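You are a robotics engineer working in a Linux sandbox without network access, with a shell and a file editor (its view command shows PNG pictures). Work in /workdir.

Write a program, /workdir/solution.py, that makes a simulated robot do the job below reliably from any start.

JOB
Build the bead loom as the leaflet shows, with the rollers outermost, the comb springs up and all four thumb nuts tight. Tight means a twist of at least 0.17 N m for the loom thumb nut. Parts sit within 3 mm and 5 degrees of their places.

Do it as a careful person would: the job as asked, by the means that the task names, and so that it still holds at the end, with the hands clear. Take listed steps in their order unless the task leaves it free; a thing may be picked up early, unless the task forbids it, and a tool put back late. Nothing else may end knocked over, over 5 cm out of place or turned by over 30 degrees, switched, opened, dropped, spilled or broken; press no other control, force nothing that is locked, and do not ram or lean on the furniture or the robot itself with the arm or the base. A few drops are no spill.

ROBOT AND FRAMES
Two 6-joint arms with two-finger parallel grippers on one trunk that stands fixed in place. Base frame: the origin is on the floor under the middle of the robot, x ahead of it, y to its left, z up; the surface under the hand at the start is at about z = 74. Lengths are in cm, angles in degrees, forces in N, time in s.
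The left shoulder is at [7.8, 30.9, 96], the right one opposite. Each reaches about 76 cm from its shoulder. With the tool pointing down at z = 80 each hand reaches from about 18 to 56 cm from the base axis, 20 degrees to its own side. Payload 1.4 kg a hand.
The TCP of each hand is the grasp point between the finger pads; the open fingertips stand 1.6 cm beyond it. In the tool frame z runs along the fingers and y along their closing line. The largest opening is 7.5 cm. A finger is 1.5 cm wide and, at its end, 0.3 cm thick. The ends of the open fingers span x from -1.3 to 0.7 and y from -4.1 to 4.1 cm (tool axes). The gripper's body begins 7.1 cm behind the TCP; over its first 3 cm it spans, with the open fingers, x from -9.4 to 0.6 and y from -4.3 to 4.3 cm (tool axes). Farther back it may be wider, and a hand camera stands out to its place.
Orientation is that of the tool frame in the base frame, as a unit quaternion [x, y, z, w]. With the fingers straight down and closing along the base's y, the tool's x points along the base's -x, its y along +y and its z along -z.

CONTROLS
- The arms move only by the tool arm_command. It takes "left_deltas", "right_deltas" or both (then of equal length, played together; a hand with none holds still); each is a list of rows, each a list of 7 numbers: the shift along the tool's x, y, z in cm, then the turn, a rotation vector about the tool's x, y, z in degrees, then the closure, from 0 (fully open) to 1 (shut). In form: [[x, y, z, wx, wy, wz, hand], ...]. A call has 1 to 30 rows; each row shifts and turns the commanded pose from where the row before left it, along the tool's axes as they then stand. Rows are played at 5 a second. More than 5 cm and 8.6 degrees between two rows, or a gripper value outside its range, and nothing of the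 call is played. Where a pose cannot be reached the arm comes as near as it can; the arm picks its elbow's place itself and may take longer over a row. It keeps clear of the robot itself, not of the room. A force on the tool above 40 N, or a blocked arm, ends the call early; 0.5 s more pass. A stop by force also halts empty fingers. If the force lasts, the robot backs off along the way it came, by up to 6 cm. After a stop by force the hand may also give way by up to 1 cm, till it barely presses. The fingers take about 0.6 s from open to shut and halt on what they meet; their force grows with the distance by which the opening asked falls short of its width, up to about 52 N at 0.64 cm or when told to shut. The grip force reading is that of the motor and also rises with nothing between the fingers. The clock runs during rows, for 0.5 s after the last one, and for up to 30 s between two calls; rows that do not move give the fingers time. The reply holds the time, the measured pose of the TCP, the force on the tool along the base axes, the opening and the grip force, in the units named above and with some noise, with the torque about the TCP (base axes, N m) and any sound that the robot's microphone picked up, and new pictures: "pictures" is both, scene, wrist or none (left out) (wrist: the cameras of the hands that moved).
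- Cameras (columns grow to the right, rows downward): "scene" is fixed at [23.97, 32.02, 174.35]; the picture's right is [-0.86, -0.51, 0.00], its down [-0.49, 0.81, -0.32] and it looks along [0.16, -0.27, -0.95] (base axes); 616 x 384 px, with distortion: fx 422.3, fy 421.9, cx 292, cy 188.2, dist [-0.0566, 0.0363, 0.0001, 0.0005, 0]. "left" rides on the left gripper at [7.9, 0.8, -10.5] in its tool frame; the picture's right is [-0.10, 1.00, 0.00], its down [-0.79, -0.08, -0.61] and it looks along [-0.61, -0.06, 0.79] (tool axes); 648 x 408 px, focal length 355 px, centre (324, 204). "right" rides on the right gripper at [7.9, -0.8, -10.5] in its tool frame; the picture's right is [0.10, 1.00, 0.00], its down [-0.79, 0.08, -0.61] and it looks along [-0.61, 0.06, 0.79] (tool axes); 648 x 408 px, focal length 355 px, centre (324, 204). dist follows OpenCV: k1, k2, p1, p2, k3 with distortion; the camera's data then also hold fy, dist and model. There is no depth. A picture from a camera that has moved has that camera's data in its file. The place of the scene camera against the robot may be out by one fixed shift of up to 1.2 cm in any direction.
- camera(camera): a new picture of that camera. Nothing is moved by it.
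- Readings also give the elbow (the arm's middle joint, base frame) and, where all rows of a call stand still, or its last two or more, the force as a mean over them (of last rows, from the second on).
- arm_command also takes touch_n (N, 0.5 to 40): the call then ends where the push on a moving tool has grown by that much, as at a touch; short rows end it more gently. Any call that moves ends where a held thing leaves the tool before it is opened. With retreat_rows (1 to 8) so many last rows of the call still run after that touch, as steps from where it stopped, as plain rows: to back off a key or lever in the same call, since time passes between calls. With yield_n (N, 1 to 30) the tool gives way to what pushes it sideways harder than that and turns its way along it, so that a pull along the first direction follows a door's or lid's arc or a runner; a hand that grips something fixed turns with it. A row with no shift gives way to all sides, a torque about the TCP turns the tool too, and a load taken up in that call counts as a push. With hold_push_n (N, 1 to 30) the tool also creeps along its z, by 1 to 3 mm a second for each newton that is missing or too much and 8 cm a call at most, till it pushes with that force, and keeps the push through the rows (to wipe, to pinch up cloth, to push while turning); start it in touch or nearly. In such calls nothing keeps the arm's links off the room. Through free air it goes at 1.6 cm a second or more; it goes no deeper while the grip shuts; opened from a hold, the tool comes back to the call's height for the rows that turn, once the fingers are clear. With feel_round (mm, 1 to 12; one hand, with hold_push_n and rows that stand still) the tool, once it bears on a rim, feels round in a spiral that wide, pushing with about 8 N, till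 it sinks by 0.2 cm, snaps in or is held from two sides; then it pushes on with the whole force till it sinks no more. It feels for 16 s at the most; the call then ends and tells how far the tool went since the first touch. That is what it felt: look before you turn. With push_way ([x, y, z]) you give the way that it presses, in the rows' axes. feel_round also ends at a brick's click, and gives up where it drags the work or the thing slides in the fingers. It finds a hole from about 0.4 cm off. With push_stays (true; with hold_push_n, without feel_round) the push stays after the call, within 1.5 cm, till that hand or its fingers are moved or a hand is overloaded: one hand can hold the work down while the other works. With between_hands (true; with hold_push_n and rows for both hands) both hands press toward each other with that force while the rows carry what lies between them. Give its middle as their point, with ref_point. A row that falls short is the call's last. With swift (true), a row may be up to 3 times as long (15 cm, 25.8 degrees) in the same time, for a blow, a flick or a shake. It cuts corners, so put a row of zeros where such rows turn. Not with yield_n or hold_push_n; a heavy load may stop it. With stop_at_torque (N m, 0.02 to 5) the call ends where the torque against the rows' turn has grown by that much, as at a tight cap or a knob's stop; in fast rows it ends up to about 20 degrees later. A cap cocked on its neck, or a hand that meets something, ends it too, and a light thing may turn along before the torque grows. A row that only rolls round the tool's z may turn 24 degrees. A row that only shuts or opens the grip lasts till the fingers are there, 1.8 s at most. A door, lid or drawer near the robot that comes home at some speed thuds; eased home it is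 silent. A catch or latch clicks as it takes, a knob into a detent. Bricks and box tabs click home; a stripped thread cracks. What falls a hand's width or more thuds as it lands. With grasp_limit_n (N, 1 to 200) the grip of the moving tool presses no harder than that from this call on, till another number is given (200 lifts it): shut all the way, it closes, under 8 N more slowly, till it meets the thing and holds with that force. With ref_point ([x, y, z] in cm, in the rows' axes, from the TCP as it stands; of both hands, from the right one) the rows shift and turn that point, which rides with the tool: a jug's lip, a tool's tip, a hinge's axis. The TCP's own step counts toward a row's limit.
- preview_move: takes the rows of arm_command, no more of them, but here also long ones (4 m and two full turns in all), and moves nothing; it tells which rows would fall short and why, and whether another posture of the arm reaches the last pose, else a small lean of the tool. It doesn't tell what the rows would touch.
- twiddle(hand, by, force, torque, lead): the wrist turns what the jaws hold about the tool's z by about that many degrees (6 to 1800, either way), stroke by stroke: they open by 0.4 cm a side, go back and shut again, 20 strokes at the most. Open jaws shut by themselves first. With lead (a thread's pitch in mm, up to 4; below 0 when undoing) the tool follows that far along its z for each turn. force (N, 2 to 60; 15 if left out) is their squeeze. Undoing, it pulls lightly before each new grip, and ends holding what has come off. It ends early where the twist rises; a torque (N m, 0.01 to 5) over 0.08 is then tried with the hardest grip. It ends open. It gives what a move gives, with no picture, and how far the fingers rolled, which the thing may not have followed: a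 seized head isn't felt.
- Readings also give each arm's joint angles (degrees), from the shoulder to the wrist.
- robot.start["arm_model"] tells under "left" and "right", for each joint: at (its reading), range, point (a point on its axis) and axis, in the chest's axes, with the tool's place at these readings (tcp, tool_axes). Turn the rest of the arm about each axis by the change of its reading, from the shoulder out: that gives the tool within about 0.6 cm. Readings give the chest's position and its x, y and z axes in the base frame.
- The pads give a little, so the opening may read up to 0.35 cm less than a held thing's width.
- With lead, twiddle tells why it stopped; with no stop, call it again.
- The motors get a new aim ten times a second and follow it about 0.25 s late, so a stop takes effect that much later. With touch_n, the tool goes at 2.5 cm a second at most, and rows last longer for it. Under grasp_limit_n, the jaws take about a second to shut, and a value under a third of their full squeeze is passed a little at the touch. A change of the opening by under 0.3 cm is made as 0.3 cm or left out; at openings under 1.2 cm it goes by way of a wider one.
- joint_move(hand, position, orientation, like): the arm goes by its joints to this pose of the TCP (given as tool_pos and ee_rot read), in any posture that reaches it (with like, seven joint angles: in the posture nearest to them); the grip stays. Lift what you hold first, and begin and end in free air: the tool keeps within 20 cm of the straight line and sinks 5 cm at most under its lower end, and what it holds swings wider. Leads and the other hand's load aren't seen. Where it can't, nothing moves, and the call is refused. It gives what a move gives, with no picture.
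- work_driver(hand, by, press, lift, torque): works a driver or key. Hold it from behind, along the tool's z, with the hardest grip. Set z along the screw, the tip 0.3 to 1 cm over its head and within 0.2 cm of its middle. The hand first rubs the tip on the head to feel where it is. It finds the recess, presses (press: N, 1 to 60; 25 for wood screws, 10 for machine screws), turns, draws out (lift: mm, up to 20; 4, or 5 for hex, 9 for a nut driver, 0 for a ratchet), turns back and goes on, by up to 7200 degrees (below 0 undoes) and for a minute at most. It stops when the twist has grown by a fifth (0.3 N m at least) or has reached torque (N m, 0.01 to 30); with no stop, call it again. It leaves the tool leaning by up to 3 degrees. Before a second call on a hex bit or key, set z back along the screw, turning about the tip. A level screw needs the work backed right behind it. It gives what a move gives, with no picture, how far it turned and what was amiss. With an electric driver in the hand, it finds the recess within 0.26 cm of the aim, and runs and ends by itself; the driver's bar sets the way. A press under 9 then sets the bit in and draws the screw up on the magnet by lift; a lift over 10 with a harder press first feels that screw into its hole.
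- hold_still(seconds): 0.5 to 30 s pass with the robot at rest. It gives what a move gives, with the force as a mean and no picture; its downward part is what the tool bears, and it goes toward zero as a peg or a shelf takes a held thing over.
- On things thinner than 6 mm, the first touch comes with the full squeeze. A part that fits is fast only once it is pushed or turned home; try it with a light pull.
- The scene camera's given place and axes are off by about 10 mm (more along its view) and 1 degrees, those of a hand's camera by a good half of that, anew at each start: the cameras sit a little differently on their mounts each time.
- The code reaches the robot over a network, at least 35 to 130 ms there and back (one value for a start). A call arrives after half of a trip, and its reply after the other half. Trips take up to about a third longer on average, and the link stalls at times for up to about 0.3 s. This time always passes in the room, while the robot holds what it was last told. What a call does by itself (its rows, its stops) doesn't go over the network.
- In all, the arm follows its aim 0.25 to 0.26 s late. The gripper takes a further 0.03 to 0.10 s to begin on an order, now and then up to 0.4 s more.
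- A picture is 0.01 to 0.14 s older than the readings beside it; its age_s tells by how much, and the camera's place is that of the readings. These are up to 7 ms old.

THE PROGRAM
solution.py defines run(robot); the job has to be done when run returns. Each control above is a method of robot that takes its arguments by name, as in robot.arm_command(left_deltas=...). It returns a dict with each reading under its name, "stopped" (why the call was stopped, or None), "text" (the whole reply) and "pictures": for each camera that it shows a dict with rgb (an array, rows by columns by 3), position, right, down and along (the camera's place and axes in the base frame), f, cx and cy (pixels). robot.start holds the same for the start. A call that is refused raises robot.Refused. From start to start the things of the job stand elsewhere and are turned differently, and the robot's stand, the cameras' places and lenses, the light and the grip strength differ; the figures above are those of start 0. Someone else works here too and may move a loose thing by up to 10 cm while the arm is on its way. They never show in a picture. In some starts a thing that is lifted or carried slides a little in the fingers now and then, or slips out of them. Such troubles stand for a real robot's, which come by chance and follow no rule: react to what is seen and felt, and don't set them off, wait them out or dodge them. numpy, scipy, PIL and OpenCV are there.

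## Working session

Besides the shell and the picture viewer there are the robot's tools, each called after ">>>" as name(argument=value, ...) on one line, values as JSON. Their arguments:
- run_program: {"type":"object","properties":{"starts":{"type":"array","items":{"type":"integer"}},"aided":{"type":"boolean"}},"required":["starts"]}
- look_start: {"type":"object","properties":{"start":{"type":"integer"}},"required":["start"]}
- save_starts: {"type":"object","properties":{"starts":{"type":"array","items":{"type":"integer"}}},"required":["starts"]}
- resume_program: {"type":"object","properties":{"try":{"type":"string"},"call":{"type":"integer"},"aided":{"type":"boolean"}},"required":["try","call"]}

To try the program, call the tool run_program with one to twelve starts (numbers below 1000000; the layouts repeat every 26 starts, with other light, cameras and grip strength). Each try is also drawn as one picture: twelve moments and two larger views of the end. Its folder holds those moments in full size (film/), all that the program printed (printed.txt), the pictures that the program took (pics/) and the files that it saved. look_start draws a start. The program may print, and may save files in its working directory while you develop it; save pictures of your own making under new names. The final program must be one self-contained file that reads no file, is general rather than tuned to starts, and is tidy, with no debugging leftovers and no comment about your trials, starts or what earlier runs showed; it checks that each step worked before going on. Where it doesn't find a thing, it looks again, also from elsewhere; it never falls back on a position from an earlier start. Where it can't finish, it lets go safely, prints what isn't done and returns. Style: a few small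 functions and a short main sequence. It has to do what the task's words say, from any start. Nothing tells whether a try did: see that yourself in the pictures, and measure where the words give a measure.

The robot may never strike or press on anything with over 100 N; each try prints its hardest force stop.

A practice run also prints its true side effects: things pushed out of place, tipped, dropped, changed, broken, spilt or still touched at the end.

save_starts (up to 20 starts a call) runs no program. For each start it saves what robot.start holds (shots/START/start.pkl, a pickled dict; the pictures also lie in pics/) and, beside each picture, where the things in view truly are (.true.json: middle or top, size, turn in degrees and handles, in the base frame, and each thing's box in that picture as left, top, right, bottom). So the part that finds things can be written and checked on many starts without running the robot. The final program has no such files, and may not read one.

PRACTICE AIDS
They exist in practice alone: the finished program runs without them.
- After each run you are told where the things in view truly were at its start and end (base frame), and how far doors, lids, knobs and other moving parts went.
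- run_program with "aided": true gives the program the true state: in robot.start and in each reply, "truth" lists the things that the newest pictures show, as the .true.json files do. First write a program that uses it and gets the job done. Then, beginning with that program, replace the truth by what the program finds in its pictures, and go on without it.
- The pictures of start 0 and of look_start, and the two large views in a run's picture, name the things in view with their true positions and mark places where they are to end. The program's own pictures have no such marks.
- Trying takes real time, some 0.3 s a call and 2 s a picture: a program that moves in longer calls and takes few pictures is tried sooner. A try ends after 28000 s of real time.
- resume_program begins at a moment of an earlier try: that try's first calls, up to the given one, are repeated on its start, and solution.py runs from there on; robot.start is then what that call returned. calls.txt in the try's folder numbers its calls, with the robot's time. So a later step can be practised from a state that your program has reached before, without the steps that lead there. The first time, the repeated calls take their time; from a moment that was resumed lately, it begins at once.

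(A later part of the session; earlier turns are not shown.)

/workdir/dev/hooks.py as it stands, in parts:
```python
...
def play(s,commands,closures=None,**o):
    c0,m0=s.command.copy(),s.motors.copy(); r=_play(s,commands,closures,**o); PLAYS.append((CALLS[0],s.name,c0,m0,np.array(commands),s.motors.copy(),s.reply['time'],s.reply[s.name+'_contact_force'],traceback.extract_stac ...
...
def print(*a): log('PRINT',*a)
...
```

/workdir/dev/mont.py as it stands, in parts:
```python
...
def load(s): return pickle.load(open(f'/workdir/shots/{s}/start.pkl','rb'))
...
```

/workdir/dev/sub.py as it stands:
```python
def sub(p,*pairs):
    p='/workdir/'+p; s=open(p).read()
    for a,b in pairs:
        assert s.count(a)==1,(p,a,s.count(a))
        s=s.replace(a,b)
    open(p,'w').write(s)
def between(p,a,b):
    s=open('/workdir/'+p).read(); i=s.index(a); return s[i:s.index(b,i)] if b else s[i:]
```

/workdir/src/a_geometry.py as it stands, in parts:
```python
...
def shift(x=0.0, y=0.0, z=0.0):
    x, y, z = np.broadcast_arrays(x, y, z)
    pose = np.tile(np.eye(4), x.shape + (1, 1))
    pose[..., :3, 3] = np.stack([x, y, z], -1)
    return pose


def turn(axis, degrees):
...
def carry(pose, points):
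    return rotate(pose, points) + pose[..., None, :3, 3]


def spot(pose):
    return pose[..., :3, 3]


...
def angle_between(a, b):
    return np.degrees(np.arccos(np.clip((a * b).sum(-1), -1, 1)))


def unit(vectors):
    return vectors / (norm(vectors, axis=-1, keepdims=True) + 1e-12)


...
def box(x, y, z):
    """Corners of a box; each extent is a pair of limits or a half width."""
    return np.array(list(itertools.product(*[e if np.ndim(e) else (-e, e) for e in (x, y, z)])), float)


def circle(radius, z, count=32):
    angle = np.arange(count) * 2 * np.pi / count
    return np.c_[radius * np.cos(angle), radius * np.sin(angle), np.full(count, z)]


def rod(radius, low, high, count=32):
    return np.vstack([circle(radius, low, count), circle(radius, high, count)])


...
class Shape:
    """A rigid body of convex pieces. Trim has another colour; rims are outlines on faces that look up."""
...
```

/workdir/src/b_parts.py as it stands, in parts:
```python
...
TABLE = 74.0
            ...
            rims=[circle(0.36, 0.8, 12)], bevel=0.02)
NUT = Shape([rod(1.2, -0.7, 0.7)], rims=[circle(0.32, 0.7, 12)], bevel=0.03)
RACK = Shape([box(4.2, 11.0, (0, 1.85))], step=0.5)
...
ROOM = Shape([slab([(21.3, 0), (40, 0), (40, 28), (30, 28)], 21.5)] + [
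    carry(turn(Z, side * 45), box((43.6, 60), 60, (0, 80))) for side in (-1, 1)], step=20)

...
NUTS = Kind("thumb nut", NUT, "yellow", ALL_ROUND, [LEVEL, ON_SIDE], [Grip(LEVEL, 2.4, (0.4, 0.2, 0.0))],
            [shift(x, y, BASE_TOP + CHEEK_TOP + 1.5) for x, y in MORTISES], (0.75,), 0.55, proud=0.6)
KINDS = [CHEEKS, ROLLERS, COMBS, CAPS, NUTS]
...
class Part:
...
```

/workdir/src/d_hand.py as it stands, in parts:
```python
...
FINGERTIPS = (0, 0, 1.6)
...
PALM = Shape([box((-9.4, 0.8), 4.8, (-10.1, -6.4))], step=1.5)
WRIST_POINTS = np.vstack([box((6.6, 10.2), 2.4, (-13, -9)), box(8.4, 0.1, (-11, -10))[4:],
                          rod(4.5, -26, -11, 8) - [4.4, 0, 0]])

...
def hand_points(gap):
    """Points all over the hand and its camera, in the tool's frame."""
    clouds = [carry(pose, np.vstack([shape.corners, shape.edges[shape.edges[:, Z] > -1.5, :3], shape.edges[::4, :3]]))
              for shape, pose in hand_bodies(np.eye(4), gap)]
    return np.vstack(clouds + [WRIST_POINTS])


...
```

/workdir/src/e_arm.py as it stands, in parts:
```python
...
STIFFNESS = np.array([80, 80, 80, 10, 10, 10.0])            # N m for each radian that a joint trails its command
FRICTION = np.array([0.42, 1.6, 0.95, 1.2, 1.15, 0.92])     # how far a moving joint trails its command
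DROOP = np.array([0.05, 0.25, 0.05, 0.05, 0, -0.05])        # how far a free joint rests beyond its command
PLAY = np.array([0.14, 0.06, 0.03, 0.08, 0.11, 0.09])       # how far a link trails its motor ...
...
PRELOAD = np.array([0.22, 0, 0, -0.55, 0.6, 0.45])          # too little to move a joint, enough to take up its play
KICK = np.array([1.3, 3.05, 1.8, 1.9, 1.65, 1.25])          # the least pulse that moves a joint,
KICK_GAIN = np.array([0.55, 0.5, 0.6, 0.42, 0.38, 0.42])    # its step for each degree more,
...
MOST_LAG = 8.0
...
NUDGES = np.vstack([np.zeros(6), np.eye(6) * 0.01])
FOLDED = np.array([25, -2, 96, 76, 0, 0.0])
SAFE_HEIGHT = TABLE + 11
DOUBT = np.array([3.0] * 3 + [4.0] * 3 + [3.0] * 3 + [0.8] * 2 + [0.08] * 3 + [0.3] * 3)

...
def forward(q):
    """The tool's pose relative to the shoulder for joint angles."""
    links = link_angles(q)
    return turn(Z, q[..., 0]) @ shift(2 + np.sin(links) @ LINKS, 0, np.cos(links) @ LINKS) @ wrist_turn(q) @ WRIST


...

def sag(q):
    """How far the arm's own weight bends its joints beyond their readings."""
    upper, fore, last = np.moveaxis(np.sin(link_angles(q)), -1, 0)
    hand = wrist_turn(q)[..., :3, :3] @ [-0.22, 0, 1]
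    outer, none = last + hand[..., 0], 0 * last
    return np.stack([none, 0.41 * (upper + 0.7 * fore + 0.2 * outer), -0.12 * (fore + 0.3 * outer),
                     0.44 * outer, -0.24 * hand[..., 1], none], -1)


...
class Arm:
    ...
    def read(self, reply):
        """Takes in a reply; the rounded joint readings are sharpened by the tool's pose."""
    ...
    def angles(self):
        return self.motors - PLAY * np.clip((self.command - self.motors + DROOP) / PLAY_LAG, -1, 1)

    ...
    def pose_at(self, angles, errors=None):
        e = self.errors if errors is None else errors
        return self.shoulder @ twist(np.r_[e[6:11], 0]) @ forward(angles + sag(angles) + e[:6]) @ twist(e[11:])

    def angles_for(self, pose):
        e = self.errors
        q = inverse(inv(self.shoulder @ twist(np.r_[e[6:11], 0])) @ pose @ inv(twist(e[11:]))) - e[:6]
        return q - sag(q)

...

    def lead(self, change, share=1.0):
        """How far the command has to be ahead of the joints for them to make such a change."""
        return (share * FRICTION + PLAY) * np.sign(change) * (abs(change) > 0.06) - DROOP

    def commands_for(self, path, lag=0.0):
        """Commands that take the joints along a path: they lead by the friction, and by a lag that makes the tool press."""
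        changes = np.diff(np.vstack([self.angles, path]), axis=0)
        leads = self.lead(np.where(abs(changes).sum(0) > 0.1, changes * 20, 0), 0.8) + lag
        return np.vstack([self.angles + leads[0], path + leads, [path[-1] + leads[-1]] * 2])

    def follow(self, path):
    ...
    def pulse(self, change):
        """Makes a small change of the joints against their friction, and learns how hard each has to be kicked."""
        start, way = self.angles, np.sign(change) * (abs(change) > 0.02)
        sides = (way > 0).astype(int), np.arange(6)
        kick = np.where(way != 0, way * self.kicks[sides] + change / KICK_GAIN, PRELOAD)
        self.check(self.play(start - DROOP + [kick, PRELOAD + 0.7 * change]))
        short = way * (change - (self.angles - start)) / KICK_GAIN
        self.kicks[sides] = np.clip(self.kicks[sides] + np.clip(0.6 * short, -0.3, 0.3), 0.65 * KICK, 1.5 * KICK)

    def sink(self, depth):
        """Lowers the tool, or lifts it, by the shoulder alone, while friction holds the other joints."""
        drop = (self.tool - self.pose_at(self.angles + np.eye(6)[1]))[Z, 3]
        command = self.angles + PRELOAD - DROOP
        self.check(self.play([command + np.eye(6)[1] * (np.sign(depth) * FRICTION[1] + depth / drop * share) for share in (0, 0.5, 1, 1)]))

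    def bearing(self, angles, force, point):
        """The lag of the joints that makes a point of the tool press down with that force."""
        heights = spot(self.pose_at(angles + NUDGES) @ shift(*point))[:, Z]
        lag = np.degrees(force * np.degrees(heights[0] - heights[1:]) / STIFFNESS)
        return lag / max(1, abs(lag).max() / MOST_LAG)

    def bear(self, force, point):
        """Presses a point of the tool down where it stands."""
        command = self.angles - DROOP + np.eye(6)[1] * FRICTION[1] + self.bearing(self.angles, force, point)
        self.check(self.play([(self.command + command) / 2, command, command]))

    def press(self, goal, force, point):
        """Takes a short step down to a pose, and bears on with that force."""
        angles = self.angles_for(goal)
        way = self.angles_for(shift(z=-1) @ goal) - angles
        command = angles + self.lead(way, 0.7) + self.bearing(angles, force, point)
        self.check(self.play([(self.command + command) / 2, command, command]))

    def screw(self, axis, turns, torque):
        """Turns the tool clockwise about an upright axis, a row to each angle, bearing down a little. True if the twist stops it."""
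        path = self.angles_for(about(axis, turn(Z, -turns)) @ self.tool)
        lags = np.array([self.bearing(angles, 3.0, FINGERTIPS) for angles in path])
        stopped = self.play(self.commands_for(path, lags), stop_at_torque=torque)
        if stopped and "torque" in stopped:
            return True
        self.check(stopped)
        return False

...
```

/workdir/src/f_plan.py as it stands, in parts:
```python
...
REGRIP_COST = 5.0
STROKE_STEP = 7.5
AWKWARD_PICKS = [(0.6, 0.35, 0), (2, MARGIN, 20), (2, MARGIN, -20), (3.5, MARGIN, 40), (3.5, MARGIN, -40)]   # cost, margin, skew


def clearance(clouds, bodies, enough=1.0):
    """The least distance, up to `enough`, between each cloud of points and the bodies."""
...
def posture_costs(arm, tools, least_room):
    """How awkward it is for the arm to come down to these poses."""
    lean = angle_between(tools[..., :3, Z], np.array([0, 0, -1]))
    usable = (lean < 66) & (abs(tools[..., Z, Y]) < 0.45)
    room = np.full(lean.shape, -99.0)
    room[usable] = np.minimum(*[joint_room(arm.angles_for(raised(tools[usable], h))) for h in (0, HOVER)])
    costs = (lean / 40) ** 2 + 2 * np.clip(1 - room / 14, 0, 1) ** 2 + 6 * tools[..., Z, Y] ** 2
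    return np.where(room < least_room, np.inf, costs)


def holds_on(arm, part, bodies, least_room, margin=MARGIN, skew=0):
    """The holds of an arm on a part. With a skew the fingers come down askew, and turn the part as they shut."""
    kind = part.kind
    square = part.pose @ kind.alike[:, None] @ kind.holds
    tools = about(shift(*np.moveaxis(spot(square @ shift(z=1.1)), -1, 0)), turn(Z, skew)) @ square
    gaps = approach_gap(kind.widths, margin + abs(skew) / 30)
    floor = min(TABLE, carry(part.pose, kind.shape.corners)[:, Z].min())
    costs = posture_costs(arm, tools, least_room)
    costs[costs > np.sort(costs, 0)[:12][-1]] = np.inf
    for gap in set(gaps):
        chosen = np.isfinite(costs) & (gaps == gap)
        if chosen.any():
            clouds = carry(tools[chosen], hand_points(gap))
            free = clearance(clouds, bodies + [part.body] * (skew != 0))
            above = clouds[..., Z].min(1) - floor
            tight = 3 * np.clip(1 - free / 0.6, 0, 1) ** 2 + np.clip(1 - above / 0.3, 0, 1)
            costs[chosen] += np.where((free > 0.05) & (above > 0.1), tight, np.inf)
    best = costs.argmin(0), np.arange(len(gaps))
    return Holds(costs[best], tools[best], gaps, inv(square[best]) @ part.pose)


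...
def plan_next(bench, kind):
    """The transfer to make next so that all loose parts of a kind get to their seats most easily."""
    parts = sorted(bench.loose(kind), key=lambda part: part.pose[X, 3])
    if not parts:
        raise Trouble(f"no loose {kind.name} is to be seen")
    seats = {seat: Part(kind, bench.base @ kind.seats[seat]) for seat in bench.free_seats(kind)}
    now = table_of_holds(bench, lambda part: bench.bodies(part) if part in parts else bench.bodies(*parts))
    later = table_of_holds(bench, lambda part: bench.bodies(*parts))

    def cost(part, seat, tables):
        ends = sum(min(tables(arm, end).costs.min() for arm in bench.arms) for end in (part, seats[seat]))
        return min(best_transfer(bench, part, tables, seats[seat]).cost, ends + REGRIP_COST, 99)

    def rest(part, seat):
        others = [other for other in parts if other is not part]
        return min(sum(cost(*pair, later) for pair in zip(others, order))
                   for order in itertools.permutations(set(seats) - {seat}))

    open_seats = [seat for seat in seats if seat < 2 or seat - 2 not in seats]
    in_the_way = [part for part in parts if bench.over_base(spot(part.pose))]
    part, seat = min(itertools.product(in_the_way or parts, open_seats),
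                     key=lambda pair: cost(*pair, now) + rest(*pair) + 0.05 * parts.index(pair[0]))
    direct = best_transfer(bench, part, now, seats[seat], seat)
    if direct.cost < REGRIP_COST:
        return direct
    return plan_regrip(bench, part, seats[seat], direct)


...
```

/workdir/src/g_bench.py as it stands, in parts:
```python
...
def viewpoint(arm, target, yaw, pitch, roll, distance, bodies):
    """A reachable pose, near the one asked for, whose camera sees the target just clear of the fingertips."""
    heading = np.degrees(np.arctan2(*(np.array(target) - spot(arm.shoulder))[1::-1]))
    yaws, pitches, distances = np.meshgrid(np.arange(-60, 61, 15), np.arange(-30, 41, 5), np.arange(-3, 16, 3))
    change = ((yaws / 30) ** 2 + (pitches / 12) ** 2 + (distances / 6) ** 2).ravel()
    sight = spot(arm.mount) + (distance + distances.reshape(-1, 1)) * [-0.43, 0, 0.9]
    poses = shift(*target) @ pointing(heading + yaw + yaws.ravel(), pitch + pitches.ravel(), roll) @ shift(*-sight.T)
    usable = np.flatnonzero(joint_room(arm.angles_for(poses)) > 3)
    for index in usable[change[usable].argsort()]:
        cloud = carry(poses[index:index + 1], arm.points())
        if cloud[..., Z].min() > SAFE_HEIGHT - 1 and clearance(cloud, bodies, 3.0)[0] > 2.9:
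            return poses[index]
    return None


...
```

```bash
cd /workdir; cat src/h_skills.py; cat dev/hooks.py dev/m7.py dev/build.py dev/sub.py
```

```text
# ---------------------------------------------------------------- taking and putting

IN_HAND = [(0.04, 0.03, 0.04, 0.4, 0.3, 0.4), (0.2, 0.05, 0.2, 0.7, 0.7, 0.7), (0.3, 0.05, 0.3, 1, 4, 1), (1, 0.1, 1, 2, 18, 2)]
ON_LOOM = (0.08, 0.08, 0.5, 2.0, 2.0, 2.0)
LIGHT_GRIP, FULL_GRIP = 10, 200
SNUG, TIGHT = 0.1, 0.25     # N m
AIMS = [(0, 0), (0.12, 0), (-0.12, 0), (0, 0), (0.22, 0), (-0.22, 0), (0, 0.08), (0, -0.08)]   # along the line of sight, and across


def locate_load(arm, view, spreads=IN_HAND):
    """Finds anew how the hand holds its part."""
    part = arm.load
    if arm.gap < part.width - 0.6:
        raise Trouble(f"the {part.kind.name} has slipped out")
    match = view.locate_within(part.kind.shape, part.kind.colour, arm.tool @ part.held, spreads, axes=arm.tool)
    if match.good:
        part.held = inv(arm.tool) @ match.pose
    part.pose = arm.tool @ part.held


def take(bench, transfer):
    """Picks up the part, correcting the way down by what the hand's camera shows."""
    arm, part, kind = transfer.arm, transfer.part, transfer.part.kind
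    hold, gap = inv(part.pose) @ transfer.pick, transfer.gap
    entry = carry(part.pose, kind.shape.core)[:, Z].max() + 0.15 - carry(transfer.pick, hand_points(gap))[:, Z].min()
    margin = min((gap - transfer.width) / 2, MARGIN)

    def sight():
        planned = part.pose
        if not bench.locate_part(arm.look(), part, *LYING).good:
            bench.forget(part)
            raise Trouble(f"the {kind.name} is not where it was")
        change = untwist(inv(planned) @ part.pose)
        if norm(change[:3]) > 1.5 or norm(change[3:]) > 10:
            raise Trouble(f"the {kind.name} lies otherwise than it seemed")
        return part.pose @ hold

    bench.use(arm)
    arm.set_gap(gap)
    arm.travel(raised(transfer.pick, HOVER), bench.bodies())
    arm.glide(raised(sight(), entry + 0.6), 0.5)
    pick = sight()
    arm.settle(raised(pick, entry), FINGERTIPS, margin / 3, 0.4, 6)
    if margin < 0.5:
        arm.sink(1.0)
    arm.glide(pick, 0.4)
    arm.settle(pick, within=0.14, tries=4)
    if norm(spot(arm.tool) - spot(pick)) > 0.5:
        raise Trouble(f"the fingers do not get round the {kind.name}")
    arm.rest()
    arm.set_gap(0, grasp_limit_n=FULL_GRIP)
    if not -0.5 < arm.gap - transfer.width < 0.25:
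        raise Trouble(f"the fingers missed the {kind.name}")
    held = inv(arm.tool) @ pick @ transfer.held
    arm.load, part.width, part.held = part, arm.gap, shift(y=-carry(held, kind.shape.centre)[0, Y]) @ held
    arm.glide(shift(z=2.5) @ arm.tool, 0.5)
    locate_load(arm, arm.look(), IN_HAND[1:])


def height_over(arm, goal):
    return (arm.tool @ arm.load.held)[Z, 3] - goal[Z, 3]


def foot_of(arm):
    """The lowest point of the load's middle line, in the tool's frame."""
    part = arm.load
    pose = arm.tool @ part.held
    return carry(inv(arm.tool), np.r_[spot(pose)[:2], carry(pose, part.kind.shape.corners)[:, Z].min()])[0]


def lower(arm, goal, entry, push, floor=-1.0):
    """From just above its entry, lowers the load till it is at the floor or goes no further under that push."""
    foot, force = foot_of(arm), 2
    arm.sink(height_over(arm, goal) - entry + 0.35)
    while force <= push and (height := height_over(arm, goal)) > floor + 0.15:
        inside = height + FLEX * force < entry - 0.2
        if inside:
            arm.press(shift(z=max(height - 0.6, floor, -0.3)) @ goal @ inv(arm.load.held), force, foot)
        elif force < 10:
            arm.bear(force, foot)
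        force += 6 if height_over(arm, goal) > height - 0.12 else 0


def insert(bench, arm, seat):
    """Brings the load down into its seat on the loom; where it sticks, it is lifted and aimed a little differently."""
    part, kind = arm.load, arm.load.kind

    def sight():
        view = arm.look()
        locate_load(arm, view)
        return kind.nearest_alike(bench.locate_loom(view, part.body) @ seat, part.pose)

    def enter(entry, floor):
        goal = sight()
        for along, across in AIMS:
            x, y = unit(spot(goal)[:2] - spot(arm.tool @ arm.mount)[:2])
            aim = shift(along * x - across * y, along * y + across * x, entry)
            for _ in range(4):
                if arm.settle(aim @ goal @ inv(part.held), foot_of(arm), kind.within, 0.4, 8) == 0:
                    break
                goal = sight()
            lower(arm, goal, entry, kind.push, floor)
            goal = sight()
            if height_over(arm, goal) < max(kind.drop, floor + 0.3):
                return
            arm.sink(height_over(arm, goal) - entry - 0.55)
            goal = sight()
        raise Trouble(f"the {kind.name} does not go into its place")

    goal = bench.base @ seat
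    for _ in range(3):
        arm.travel(shift(z=min(kind.entries[0] + 1.5, HOVER)) @ goal @ inv(part.held), bench.bodies())
        goal = sight()
        if norm(spot(goal)[:2] - spot(part.pose)[:2]) < 1.2:
            break
    arm.glide(shift(z=kind.entries[0] + 0.55) @ goal @ inv(part.held), 0.4)
    for entry, following in zip(kind.entries, [*kind.entries[1:], -1.4]):
        enter(entry, following + 0.4)


def let_go(arm):
    """Opens the fingers a little and draws the hand off."""
    part = arm.load
    arm.rest()
    arm.set_gap(approach_gap(part.width))
    part.pose, part.held, arm.load = arm.tool @ part.held, None, None
    arm.glide(raised(arm.tool, 3.0), 0.5)


def set_down(bench, arm, pose):
    """Sets the load down on a free top."""
    part = arm.load
    arm.travel(shift(z=2.0) @ pose @ inv(part.held), bench.bodies())
    locate_load(arm, arm.look())
    arm.glide(shift(z=0.8) @ pose @ inv(part.held), 0.4)
    arm.settle(pose @ inv(part.held), foot_of(arm), 0.2, 0.6, 4)
    lower(arm, pose, 0.5, 2)
    let_go(arm)


def seat_error(bench, part, seat):
    """How far, as shift and turn, the part is from that seat, as seen from the side."""
    for yaw in (0, 40, -40, 70, -70):
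        view = bench.view_from(bench.working, spot(bench.base @ part.kind.seats[seat]), yaw, 22, 0, 25)
        if view:
            goal = part.pose = bench.locate_loom(view) @ part.kind.seats[seat]
            if bench.locate_part(view, part, ON_LOOM).edges > 0.7 and (part.kind is not CHEEKS or part.proof > 0.05):
                return untwist(inv(goal) @ part.pose)
    bench.forget(part)
    raise Trouble(f"the {part.kind.name} is not in its place")


def put(bench, transfer):
    """Fits the held part in its seat, and checks by the camera that it stays there."""
    arm, part = transfer.arm, transfer.part
    insert(bench, arm, inv(bench.base) @ transfer.goal)
    let_go(arm)
    part.proof = 0.0
    error = seat_error(bench, part, transfer.seat)
    if norm(error[:2]) > 0.25 or abs(error[Z]) > part.kind.proud or norm(error[3:]) > 4:
        raise Trouble(f"the {part.kind.name} does not sit right")
    part.seat, part.pose = transfer.seat, bench.base @ part.kind.seats[transfer.seat]


def tighten(bench, nut):
    """Runs a nut down its stud in strokes with a light grip, and makes it tight in a slow one with the full grip."""
    arm, holds = plan_stroke(bench, nut)
    gap, snug = approach_gap(NUTS.widths[0]), False

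    def sight():
        view = arm.look()
        seat = bench.locate_loom(view) @ NUTS.seats[nut.seat]
        if not bench.locate_part(view, nut, ON_LOOM).good:
            bench.forget(nut)
            raise Trouble("the thumb nut is not on its stud")
        return seat

    bench.use(arm)
    arm.set_gap(gap)
    arm.travel(raised(bench.base @ NUTS.seats[nut.seat] @ holds[0], 2.0), bench.bodies())
    arm.glide(sight() @ holds[0], 0.4)
    for _ in range(int(8 * 360 / STROKE_STEP / len(holds))):
        seat = sight()
        down = nut.pose[Z, 3] - seat[Z, 3] < 0.15
        arm.settle(seat @ holds[0], FINGERTIPS, 0.12, tries=4)
        arm.rest()
        arm.set_gap(0, grasp_limit_n=FULL_GRIP if snug else LIGHT_GRIP)
        if abs(arm.gap - NUTS.widths[0]) > 0.5:
            raise Trouble("the fingers missed the thumb nut")
        if snug:
            stopped = arm.screw(seat, np.arange(1, 28) * 0.6, TIGHT)
        else:
            stopped = arm.screw(seat, np.arange(1, len(holds)) * STROKE_STEP, SNUG)
        arm.rest()
        arm.set_gap(gap)
        if snug and stopped and down:
            nut.tight = True
            arm.glide(raised(arm.tool, 2.0), 0.5)
            return
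        snug = stopped
        reached = norm(untwist(inv(arm.tool) @ seat @ holds)[:, 3:], axis=1).argmin()
        arm.follow(arm.angles_for(seat @ holds[max(reached - 1, 0)::-1]))
    raise Trouble("the thumb nut does not get tight")


def recover(bench):
    """After trouble: leaves the working hand empty and up, and finds again what has gone astray."""
    arm = bench.working
    part = arm.load
    if part is None:
        arm.set_gap(approach_gap(arm.gap) if arm.closure == 1 else arm.gap)
    elif arm.gap < part.width - 0.6:
        part.pose, arm.load = arm.tool @ part.held, None
        bench.forget(part)
    arm.rise()
    arm.resync()
    bench.find_loom()
    if arm.load:
        set_down(bench, arm, plan_set_down(bench, arm))
        arm.rise()


def fit_one(bench, kind):
    """Moves a loose part to its seat, or to where it can be held better."""
    if bench.lost_at is not None or not bench.loose(kind):
        bench.survey()
    transfer = plan_next(bench, kind)
    take(bench, transfer)
    if transfer.seat is None:
        set_down(bench, transfer.arm, transfer.goal)
        transfer.arm.rise()
    else:
        put(bench, transfer)
        bench.troubles = 0


def fit_all(bench, kind):
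    """Fits every part of a kind; whatever goes wrong is cleared up and planned anew."""
    troubled = False
    for _ in range(2 * len(kind.seats) + 12):
        try:
            if troubled:
                recover(bench)
            troubled = False
            if bench.slack_nuts():
                tighten(bench, bench.slack_nuts()[0])
            elif bench.free_seats(kind):
                fit_one(bench, kind)
            else:
                return True
        except Trouble as trouble:
            print(f"{kind.name}: {trouble}")
            troubled, bench.troubles = True, bench.troubles + 1
    return False
# ---- dev hooks
import pickle,time,traceback,os
np.set_printoptions(precision=2,suppress=True,linewidth=200)
LOG=open('log.txt','w'); T0=time.time(); CALLS=[0]; SIM=[0]; VIEWS=[]
import builtins
def log(*a): builtins.print('[%d %.0fs]'%(CALLS[0],SIM[0]),*a,file=LOG,flush=True)
def fmt(T): return '%s'%untwist(T)
NAMES={id(v):k for k,v in list(globals().items()) if isinstance(v,Shape)}
class Spy:
    def __init__(s,r): s.r=r; s.start=r.start; s.Refused=r.Refused; s.truth=r.start.get('truth')
    def __getattr__(s,n):
        def f(**k):
            try: d=getattr(s.r,n)(**k)
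            except s.r.Refused as e: CALLS[0]+=1; log('REFUSED',n,e); raise
            CALLS[0]+=1; SIM[0]=d.get('time',SIM[0]); s.truth=d.get('truth') or s.truth
            t=d['text']; extra=[l for l in t.split("\n") if not l.startswith(("time:","left_","right_","chest","picture","stops so"))and l.strip() and "joints allow a turn" not in l]
            if d.get('stopped') or (extra and n!='camera'): log('TEXT',n,d.get('stopped'),extra)
            return d
        return f
_vinit=View.__init__
def vinit(s,picture,eye,hand,mat):
    _vinit(s,picture,eye,hand,mat); s.n=len(VIEWS); VIEWS.append(1)
    pickle.dump(dict(pic={k:(cv2.imencode('.png',v)[1] if k=='rgb' else v) for k,v in picture.items()},eye=eye,tool=hand[0][1],gap=2*abs((inv(hand[0][1])@hand[1][1])[1,3]),mat=mat),open('v%03d.pkl'%s.n,'wb'))
View.__init__=vinit
MATCHES=[]
_locate=View.locate
def locate(s,shape,colour,guess,spread,bodies=(),axes=None):
    m=_locate(s,shape,colour,guess,spread,bodies,axes); MATCHES.append((s.n,NAMES.get(id(shape),'FRAME'),guess,m.pose,m.seen,m.edges,m.colour,spread))
    if traceback.extract_stack()[-2].name!='find_on_patch': log('  v%d'%s.n,NAMES.get(id(shape),'FRAME'),'n%d e%.2f c%.2f'%(m.seen,m.edges,m.colour),'at',spot(m.pose),'d',spot(m.pose)-spot(guess),untwist(m.pose@inv(guess))[3:])
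    return m
View.locate=locate
_fop=find_on_patch
def find_on_patch(view,shape,colour,pixels,*a,**k):
    m=_fop(view,shape,colour,pixels,*a,**k); log('  v%d patch'%view.n,NAMES.get(id(shape)),len(pixels),'n%d e%.2f c%.2f'%(m.seen,m.edges,m.colour),fmt(m.pose)); return m
_settle=Arm.settle
def settle(s,*a,**k):
    c=CALLS[0]; r=_settle(s,*a,**k); log('  settle in %d'%r,'miss',s.misses(a[0],*[(a[i+1] if len(a)>i+1 else k.get(n,d)) for i,(n,d) in enumerate([('point',(0,0,0)),('within',.05),('above',0)])])[0]); return r
Arm.settle=settle
def snapshot(b):
    return dict(calls=CALLS[0],arms=[{k:v for k,v in vars(a).items() if k not in('robot','reply','load')} for a in b.arms],loads=[b.parts.index(a.load) if a.load else None for a in b.arms],
        fixed={k:v for k,v in vars(b).items() if k not in('arms','parts','working')},working=b.working and b.working.name,
        parts=[(KINDS.index(p.kind),{k:v for k,v in vars(p).items() if k!='kind'}) for p in b.parts])
def checkpoint(b,tag=''):
    pickle.dump(snapshot(b),open('state%04d.pkl'%CALLS[0],'wb')); pickle.dump(MATCHES,open('matches.pkl','wb')); log('CHECKPOINT',tag,'real %.0f cpu %.0f'%(time.time()-T0,time.process_time()))
def restore(robot,S):
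    b=Bench(robot); vars(b).update(S['fixed']); b.parts=[Part(KINDS[k],**v) for k,v in S['parts']]; CALLS[0]=S['calls']
    for a,v,l in zip(b.arms,S['arms'],S['loads']): vars(a).update(v); a.load=None if l is None else b.parts[l]
    b.working={a.name:a for a in b.arms}.get(S['working']); return b
def show(b):
    log('base',fmt(b.base),'rack',b.rack is not None and fmt(b.rack),'tray',b.tray is not None and fmt(b.tray))
    for p in b.parts: log('   ',p.kind.name,p.seat,carry(p.pose,p.kind.shape.centre)[0],untwist(p.pose)[3:])
PLAYS=[]
_play=Arm.play
def play(s,commands,closures=None,**o):
    c0,m0=s.command.copy(),s.motors.copy(); r=_play(s,commands,closures,**o); PLAYS.append((CALLS[0],s.name,c0,m0,np.array(commands),s.motors.copy(),s.reply['time'],s.reply[s.name+'_contact_force'],traceback.extract_stack()[-2].name,{k:v for k,v in s.reply.items() if k not in('pictures','text','truth')})); return r
Arm.play=play
def rep(arm,tag,goal=None,foot=np.eye(4)):
    r=arm.reply; log('  ',tag,'F',np.array(r[arm.name+'_contact_force']),'gap',arm.gap,'lag',arm.command-arm.motors,
      *(() if goal is None else ('off',spot(arm.tool@arm.load.held@foot)-spot(goal@foot),untwist(arm.tool@arm.load.held@inv(goal))[3:])))
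def traced(name,before=None,after=None):
    f=globals()[name]
    def g(*a,**k):
        log(name.upper(),*(before(*a) if before else ()))
        try: r=f(*a,**k)
        except Trouble as t: log('TROUBLE in',name,t); raise
        if after: after(r,*a)
        return r
    globals()[name]=g
traced('plan_next',None,lambda t,b,k:log('  plan',k.name,t.arm.name,'seat',t.seat,'cost %.1f'%t.cost,'w',t.width,'pick',spot(t.pick),t.pick[:3,2],'put z',(t.goal@inv(t.part.pose)@t.pick)[:3,2]))
traced('take',None,lambda r,b,t:(rep(t.arm,'taken'),checkpoint(b,'taken')))
traced('put',None,lambda r,b,t:checkpoint(b,'put'))
traced('lower',lambda arm,goal,*a:('off',spot(arm.tool@arm.load.held)-spot(goal),untwist(arm.tool@arm.load.held@inv(goal))[3:]))
for n in ('recover','set_down','let_go','plan_regrip'): traced(n)
_ho=height_over
def height_over(arm,goal):
    h=_ho(arm,goal)
    if height_over.last!=CALLS[0]: height_over.last=CALLS[0]; log('   ',PLAYS[-1][8],'h %.2f'%h,'xy',(spot(arm.tool@arm.load.held)-spot(goal))[:2],untwist(arm.tool@arm.load.held@inv(goal))[3:],'F',np.array(arm.reply[arm.name+'_contact_force']))
    return h
height_over.last=0
TROUBLES=[0,4]
_rec=recover
def recover(b):
    TROUBLES[0]+=1; checkpoint(b,'trouble')
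    if TROUBLES[0]>=TROUBLES[1]: raise SystemError('too many troubles')
    return _rec(b)
def print(*a): log('PRINT',*a)
_screw=Arm.screw
def screw(s,axis,turns,torque):
    t0=s.tool; r=_screw(s,axis,turns,torque); d=untwist(inv(axis)@s.tool@inv(t0)@axis); P=s.reply
    log('  SCREW stop',r,'of %.0f'%turns[-1],'went',d,'T',np.array(P[s.name+'_wrist_torque']),'F',np.array(P[s.name+'_contact_force']),'gap',s.gap,'grip',P[s.name+'_grasp_force'],'lag',s.command-s.motors)
    return r
Arm.screw=screw
def nut_truth(robot,at):
    T=[t for t in (robot.truth['things'] if isinstance(robot.truth,dict) else robot.truth or []) if 'nut' in t['name']]
    return T and min(T,key=lambda t:norm(np.array(t['centre'])-at))
_lp=Bench.locate_part
def locate_part(b,view,part,*s):
    m=_lp(b,view,part,*s)
    if part.kind is NUTS and part.seat is not None:
        t=nut_truth(b.arms[0].robot,spot(part.pose)); log('  NUT',untwist(inv(b.base@NUTS.seats[part.seat])@part.pose)[:5],'truth',t and {k:v for k,v in t.items() if k not in('name','size','box')})
    if part.kind is CHEEKS: log('    proof %.2f'%part.proof)
    return m
Bench.locate_part=locate_part
traced('tighten',None,lambda r,b,n:checkpoint(b,'tight'))
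traced('plan_stroke',None,lambda r,b,n:log('  stroke',r[0].name,'lean %.0f'%angle_between(r[1][0][:3,2],np.array([0,0,-1])),len(r[1]),r[0].angles_for(b.base@NUTS.seats[n.seat]@r[1][[0,-1]])))
def which(robot):
    return STARTS[min(STARTS,key=lambda k:norm(np.array(k)-robot.start['left_tool_pos']))]
def half(end):
    Bench.free_seats=lambda b,kind:[s for s in range(len(kind.seats)) if s%2==end and s not in {p.seat for p in b.parts if p.kind is kind}]
def main(robot):
    end,stairs=which(robot); half(end); TROUBLES[1]=5
    b=Bench(robot)
    for a in b.arms: a.resync()
    b.park(b.arms[1])
    for a in b.arms:
        b.calibrate(a); log(a.name,a.errors,untwist(a.mount))
    checkpoint(b); b.survey(); show(b); checkpoint(b)
    for kind in KINDS:
        if not fit_all(b,kind): return
    if stairs:
        nut=[p for p in b.parts if p.tight and p.seat>1][0]; arm,holds=plan_stroke(b,nut); b.use(arm); seat=b.base@NUTS.seats[nut.seat]
        arm.set_gap(3.9); arm.travel(raised(seat@holds[0],2),b.bodies()); seat=b.locate_loom(arm.look())@NUTS.seats[nut.seat]; arm.glide(seat@holds[0],.4); arm.settle(seat@holds[0],FINGERTIPS,.1)
        arm.rest(); arm.set_gap(0,grasp_limit_n=200)
        for T in (.15,.25,.35,.5,.7):
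            arm.screw(seat,np.arange(1,28)*.5,T); arm.rest(); rep(arm,'rest'); v=arm.look(); b.locate_loom(v); b.locate_part(v,nut,ON_LOOM)
        arm.set_gap(3.9); arm.rise()
    checkpoint(b)
STARTS={(28.41, 42.86, 98.87): (0, 0), (32.43, 9.48, 95.99): (1, 1), (25.39, 47.09, 95.7): (0, 1), (28.76, 42.32, 95.67): (1, 0)}
# usage: build.py main.py [state.pkl]  -> solution.py with dev hooks
import sys,glob,base64
s=''.join(open(f).read() for f in sorted(glob.glob('/workdir/src/*.py')))
if len(sys.argv)>1:
    s+='\n'+open('/workdir/dev/hooks.py').read()
    s+='\nSTATE=%s\n'%('pickle.loads(__import__("base64").b64decode(%r))'%base64.b64encode(open(sys.argv[2],'rb').read()) if len(sys.argv)>2 else None)
    s+=open(sys.argv[1]).read()
    s+='''
def run(robot):
    try: main(Spy(robot))
    except Exception: log(traceback.format_exc())
    pickle.dump(PLAYS,open('plays.pkl','wb')); pickle.dump(MATCHES,open('matches.pkl','wb')); log('END real %.0f cpu %.0f'%(time.time()-T0,time.process_time()))
'''
open('/workdir/solution.py','w').write(s.rstrip()+'\n'); compile(s,'solution.py','exec')

if len(sys.argv)>1:
    import subprocess; r=subprocess.run('mkdir -p /tmp/smoke && cd /tmp/smoke && python3 -c "import runpy; runpy.run_path(\'/workdir/solution.py\')[\'log\'](1)"; python3 -m pyflakes /workdir/solution.py 2>/dev/null | grep undefined',shell=True)
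def sub(p,*pairs):
    p='/workdir/'+p; s=open(p).read()
    for a,b in pairs:
        assert s.count(a)==1,(p,a,s.count(a))
        s=s.replace(a,b)
    open(p,'w').write(s)
def between(p,a,b):
    s=open('/workdir/'+p).read(); i=s.index(a); return s[i:s.index(b,i)] if b else s[i:]
```

```bash
cd /workdir; cat > dev/kickfit.py <<'E'
import pickle,glob,numpy as np
exec(open('/workdir/src/a_geometry.py').read()); exec(open('/workdir/src/e_arm.py').read())
np.set_printoptions(precision=2,suppress=True)
R=[]
for f in glob.glob('runs/01[78]_start*/plays.pkl'):
    for p in pickle.load(open(f,'rb')):
        if p[8]=='pulse': R.append((p[4][0]-p[3],p[5]-p[3],p[3]))
K,M,Q=map(np.array,zip(*R)); G=sag(Q)/np.array([1,.41,-.12,.44,-.24,1])
print(len(K))
for j in range(6):
    for s in (1,-1):
        m=(s*K[:,j]>1)&(s*M[:,j]>.08)&(s*M[:,j]<1.5)
        # kick - move/gain = a + b g
        y=s*K[m,j]-s*M[m,j]/KICK_GAIN[j]; g=abs(G[m,j])
        A=np.c_[np.ones(m.sum()),g]; c=np.linalg.lstsq(A,y,rcond=None)[0]
        print(j+1,s,m.sum(),c,'g',np.percentile(g,[10,50,90]),'med %.2f sd %.2f'%(np.median(y),np.std(y-A@c)))
E
python3 dev/kickfit.py
```

```text
Traceback (most recent call last):
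  File "/workdir/dev/kickfit.py", line 2, in <module>
    exec(open('/workdir/src/a_geometry.py').read()); exec(open('/workdir/src/e_arm.py').read())
                                                     ~~~~^^^^^^^^^^^^^^^^^^^^^^^^^^^^^^^^^^^^^^
  File "<string>", line 23, in <module>
NameError: name 'TABLE' is not defined
```

```bash
cd /workdir; sed -i "s#exec(open('/workdir/src/a_geometry.py').read()); #exec(open('/workdir/src/a_geometry.py').read()); TABLE=74; #" dev/kickfit.py; python3 dev/kickfit.py
```

```text
2497
1 1 83 [0.92 0.  ] g [0. 0. 0.] med 0.87 sd 0.35
1 -1 313 [2.12 0.  ] g [0. 0. 0.] med 2.25 sd 0.52
2 1 604 [-2.31  3.57] g [1.12 1.59 1.62] med 2.57 sd 1.02
2 -1 450 [1.24 1.26] g [1.11 1.39 1.69] med 2.96 sd 0.83
3 1 229 [ 4.61 -2.48] g [1.05 1.06 1.13] med 2.00 sd 0.78
3 -1 72 [1.11 0.9 ] g [0.86 1.01 1.1 ] med 1.96 sd 0.66
4 1 625 [ 2.58 -1.02] g [0.06 0.23 0.92] med 2.06 sd 1.09
4 -1 609 [ 1.34 -0.16] g [0.06 0.34 1.25] med 1.10 sd 1.01
5 1 675 [ 1.8  -1.21] g [0.09 0.22 0.42] med 1.22 sd 0.97
5 -1 661 [ 2.18 -0.94] g [0.07 0.23 0.43] med 1.89 sd 1.01
6 1 458 [0.92 0.  ] g [0. 0. 0.] med 0.97 sd 0.47
6 -1 678 [1.32 0.  ] g [0. 0. 0.] med 1.35 sd 0.38
```

```bash
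cd /workdir; cp -r src /tmp/src_018; cat > /tmp/e1.py <<'E'
exec(open('dev/sub.py').read())
sub('src/b_parts.py',
('NUT = Shape([rod(1.2, -0.7, 0.7)], rims=[circle(0.32, 0.7, 12)], bevel=0.03)',
 'NUT = Shape([rod(1.145, -0.5, 0.7, 48), rod(0.6, -0.7, -0.5, 8)], rims=[circle(0.32, 0.7, 12)], step=0.15)'),
('''    carry(turn(Z, side * 45), box((43.6, 60), 60, (0, 80))) for side in (-1, 1)], step=20)''',
 '''    carry(turn(Z, side * 45), box((near, 60), 60, (low, 80))) for side in (-1, 1) for near, low in ((43.6, 0), (40.6, 10))], step=20)'''),
('(0.75,), 0.55, proud=0.6)','(0.95,), 0.95, proud=0.85)'),
)
sub('src/d_hand.py',
('''WRIST_POINTS = np.vstack([box((6.6, 10.2), 2.4, (-13, -9)), box(8.4, 0.1, (-11, -10))[4:],
                          rod(4.5, -26, -11, 8) - [4.4, 0, 0]])''',
'''CAMERA_POINTS = np.array(list(itertools.product((6.6, 8.4, 10.2), (-2.4, -1.2, 0, 1.2, 2.4), (-13, -11, -9))))
WRIST_POINTS = rod(4.5, -26, -11, 8) - [4.4, 0, 0]
SIGHT_LINE = np.linspace([7.9, 0, -10.5], [1.6, 0, -1.2], 10)     # from the camera towards the fingertips'''),
('clouds + [WRIST_POINTS]','clouds + [CAMERA_POINTS, WRIST_POINTS]'))
sub('src/e_arm.py',
('''FRICTION = np.array([0.42, 1.6, 0.95, 1.2, 1.15, 0.92])     # how far a moving joint trails its command
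DROOP = np.array([0.05, 0.25, 0.05, 0.05, 0, -0.05])        # how far a free joint rests beyond its command''',
'''FRICTION = np.array([0.45, 0.6, 0.47, 1.04, 1.1, 0.85])     # how far a moving joint trails its command,
DRAG = np.array([0, 0.81, 0.59, 0.18, 0, 0])                # and how much farther for its burden
SAG = np.array([0, 0.41, -0.12, 0.44, -0.24, 0])            # how far its burden bends a joint beyond its reading
DROOP = np.array([0.05, 0.38, 0.22, 0.05, 0, -0.05])        # how far a free joint rests beyond its command'''),
('KICK = np.array([1.3, 3.05, 1.8, 1.9, 1.65, 1.25])          # the least pulse that moves a joint,',
 'KICK = np.array([1.3, 0.35, 0.56, 1.75, 1.65, 1.25])        # the least pulse that moves a joint without burden,'),
('SAFE_HEIGHT = TABLE + 11\n','SAFE_HEIGHT = TABLE + 12.5\n'),
('''def sag(q):
    """How far the arm's own weight bends its joints beyond their readings."""''','''def burden(q):
    """A measure of how hard the arm's own weight turns each joint."""'''),
('''    return np.stack([none, 0.41 * (upper + 0.7 * fore + 0.2 * outer), -0.12 * (fore + 0.3 * outer),
                     0.44 * outer, -0.24 * hand[..., 1], none], -1)
''','''    return np.stack([none, upper + 0.7 * fore + 0.2 * outer, fore + 0.3 * outer, outer, hand[..., 1], none], -1)


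def friction(q):
    return FRICTION + DRAG * abs(burden(q))


def lead(q, change, share):
    """How far the command has to be ahead of the joints for them to make such a change."""
    return (share * friction(q) + PLAY) * np.sign(change) * (abs(change) > 0.06) - DROOP
'''),
('forward(angles + sag(angles) + e[:6])','forward(angles + SAG * burden(angles) + e[:6])'),
('return q - sag(q)','return q - SAG * burden(q)'),
(between('src/e_arm.py','    def lead(self','    def commands_for'),''),
('''        changes = np.diff(np.vstack([self.angles, path]), axis=0)
        leads = self.lead(np.where(abs(changes).sum(0) > 0.1, changes * 20, 0), 0.8) + lag
        return np.vstack([self.angles + leads[0], path + leads, [path[-1] + leads[-1]] * 2])
''','''        path = np.vstack([[self.angles] * 3, path, [path[-1]] * 2])
        changes = np.where(np.ptp(path, axis=0) > 0.1, path[3:] - path[:-3], 0)
        leads = lead(path[3:], 20 * changes, 0.9) + self.bearing(path[3:], force, FINGERTIPS)
        return np.vstack([self.angles + leads[0], path[3:] + leads])
'''),
('def commands_for(self, path, lag=0.0):','def commands_for(self, path, force=0.0):'),
('they lead by the friction, and by a lag that makes the tool press.','they lead by the friction, and make the tool bear down with that force.'),
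('way * self.kicks[sides] + change / KICK_GAIN','way * (self.kicks[sides] + 2 * (friction(start) - FRICTION)) + change / KICK_GAIN'),
('0.65 * KICK, 1.5 * KICK)','KICK - 0.7, KICK + 1.0)'),
('(np.sign(depth) * FRICTION[1] + depth / drop * share)','(np.sign(depth) * friction(command) + depth / drop * share)'),
('''        heights = spot(self.pose_at(angles + NUDGES) @ shift(*point))[:, Z]
        lag = np.degrees(force * np.degrees(heights[0] - heights[1:]) / STIFFNESS)
        return lag / max(1, abs(lag).max() / MOST_LAG)
''','''        heights = spot(self.pose_at(angles[..., None, :] + NUDGES) @ shift(*point))[..., Z]
        lag = np.degrees(force * np.degrees(heights[..., :1] - heights[..., 1:]) / STIFFNESS)
        return lag / np.maximum(1, abs(lag).max(-1, keepdims=True) / MOST_LAG)
'''),
('np.eye(6)[1] * FRICTION[1] + self.bearing','np.eye(6)[1] * friction(self.angles) + self.bearing'),
('self.lead(way, 0.7)','lead(angles, way, 0.7)'),
('''        lags = np.array([self.bearing(angles, 3.0, FINGERTIPS) for angles in path])
        stopped = self.play(self.commands_for(path, lags), stop_at_torque=torque)
''','''        stopped = self.play(self.commands_for(path, 3.0), stop_at_torque=torque)
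'''),
)
sub('src/g_bench.py',('SAFE_HEIGHT - 1 and','TABLE + 10 and'))
sub('src/f_plan.py',
('''    costs = (lean / 40) ** 2 + 2 * np.clip(1 - room / 14, 0, 1) ** 2 + 6 * tools[..., Z, Y] ** 2
''','''    sight = angle_between(tools[..., :3, :3] @ unit(SIGHT_LINE[0] - SIGHT_LINE[-1]), np.array([0, 0, 1]))
    costs = (lean / 40) ** 2 + ((sight - 38) / 19) ** 2 + 2 * np.clip(1 - room / 14, 0, 1) ** 2 + 6 * tools[..., Z, Y] ** 2
'''),
('''    costs[costs > np.sort(costs, 0)[:12][-1]] = np.inf
''','''    if kind is NUTS and part.seat is not None:
        # a nut gets its first turn in the hold in which it is put on
        costs = np.mean([np.roll(costs.reshape(2, 36, -1), step, 1) for step in range(FIRST_TURN // 10 + 1)], 0).reshape(costs.shape)
    costs[costs > np.sort(costs, 0)[:12][-1]] = np.inf
'''),
('''            costs[chosen] += np.where((free > 0.05) & (above > 0.1), tight, np.inf)
''','''            hidden = clearance(carry(tools[chosen], SIGHT_LINE), bodies) < 0.2
            costs[chosen] += np.where((free > 0.05) & (above > 0.1), tight + 2 * hidden, np.inf)
'''),
('STROKE_STEP = 7.5\n','STROKE_STEP = 7.5\nFIRST_TURN = 70\n'),
('Part(kind, bench.base @ kind.seats[seat]) for seat','Part(kind, bench.base @ kind.seats[seat], seat) for seat'),
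)
E
python3 /tmp/e1.py; grep -n "sag\|FRICTION\[" src/*.py dev/dry.py dev/hooks.py; cat dev/dry.py | head -60; cat dev/dryall.sh
```

```text
# ideal arm + ideal vision: dry.py starts...
exec(open('/workdir/dev/lib.py').read()); exec(open('/workdir/dev/lay.py').read())
N=[0]; V='-v' in sys.argv
def play(s,commands,closures=None,**o):
    N[0]+=1; c=np.array(commands)[-1]; assert np.isfinite(np.array(commands)).all(),'nan command'
    s.command=c.copy(); s.motors=s.aim if getattr(s,'aim',None) is not None else s.motors; s.aim=None
    if closures is not None: s.closure=float(closures); s.gap=max(OPEN*(1-s.closure),WIDTH[0] if s.closure==1 else 0)
Arm.play=play; Arm.angles=property(lambda s:s.motors); Arm.resync=lambda s:None
_follow=Arm.follow
def follow(s,path,**o):
    if len(path): s.aim=np.array(path)[-1].copy()
    return _follow(s,path,**o)
Arm.follow=follow
def pulse(s,ch): N[0]+=1; s.motors=s.motors+ch; s.command=s.motors.copy()
Arm.pulse=pulse
WIDTH=[0]
def lower(arm,goal,entry,push,floor=-1): arm.motors=arm.angles_for(shift(z=max(floor,0))@goal@inv(arm.load.held)); arm.command=arm.motors.copy(); N[0]+=8
class FV:
    def locate(s,shape,colour,guess,*a,**k): return Match(guess,100,1,1,0.5)
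    def locate_within(s,shape,colour,guess,*a,**k): return Match(guess,100,1,1,0.9)
Arm.look=lambda s:FV()
_take=take
import builtins
def print(*a,**k):
    if len(a)==1:
        OUT.append('[%s]'%a[0])
        if b.troubles>1: raise KeyError
    else: builtins.print(*a,**k)
_fa=fit_all
def fit_all(*a):
    try: return _fa(*a)
    except KeyError: return False
def take(b,t):
    sk=norm(untwist(inv(t.pick@t.held)@t.part.pose)[3:]); OUT.append('skew%.0f'%sk if sk>1 else 'tight' if t.gap-t.width<1 and t.width<6 else ''); OUT.append('E' if t.width>6 else '')
    WIDTH[0]=t.width; OUT.append('%s%s%s(%.1f)'%(t.part.kind.name[:3].upper() if t.seat is None else '',t.arm.name[0],'' if t.seat is None else t.seat,t.cost)); return _take(b,t)
def tighten(b,n):
    arm,h=plan_stroke(b,n); n.tight=True; OUT.append('<%s %d/%d>'%(arm.name[0],angle_between(h[0][:3,2],np.array([0,0,-1])).round(),(len(h)-1)*7.5))
for st in map(int,[a for a in sys.argv[1:] if a!='-v']):
    r=Rob(); r.start=pickle.load(open('/workdir/shots/%d/start.pkl'%st,'rb')); b=Bench(r); b.base,b.parts=layout(st); b.base=b.room=b.base@HALF_TURN[int(b.base[X,X]<0)]; t0=time.time(); OUT=[]
    b.survey=lambda:None; b.working=b.arms[0]; N[0]=0
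    cs=[p for p in b.parts if p.kind is CHEEKS]; d=spot(cs[0].pose)-spot(cs[1].pose); b.rack=shift(*np.mean([spot(p.pose) for p in cs],0)[:2],TABLE)@turn(Z,np.degrees(np.arctan2(d[1],d[0]))+90); b.tray=b.base@shift(-5,-31.75)
    for k in KINDS:
        OUT.append('|')
        for i in range(len(b.loose(k))):
            pass
        if len(b.loose(k))<len(k.seats): OUT.append('(%d known)'%len(b.loose(k)))
        seats=k.seats; k.seats=seats[:len(b.loose(k))]
        ok=fit_all(b,k); k.seats=seats
        if not ok: OUT.append('FAILED'); break
    print(st,' '.join(o for o in OUT if o),'%.0fs'%(time.time()-t0),N[0],flush=True)
cd /workdir; (python3 dev/dry.py 0 1 2 3 4 5 6 7 8 9 10 11 12 > /tmp/a.txt 2>&1 &  python3 dev/dry.py 13 14 15 16 17 18 19 20 21 22 23 24 25 > /tmp/b.txt 2>&1; wait); cat /tmp/a.txt /tmp/b.txt | sed 's/(3 known)//; s/(0\.[0-9])//g' | cut -c1-260
```

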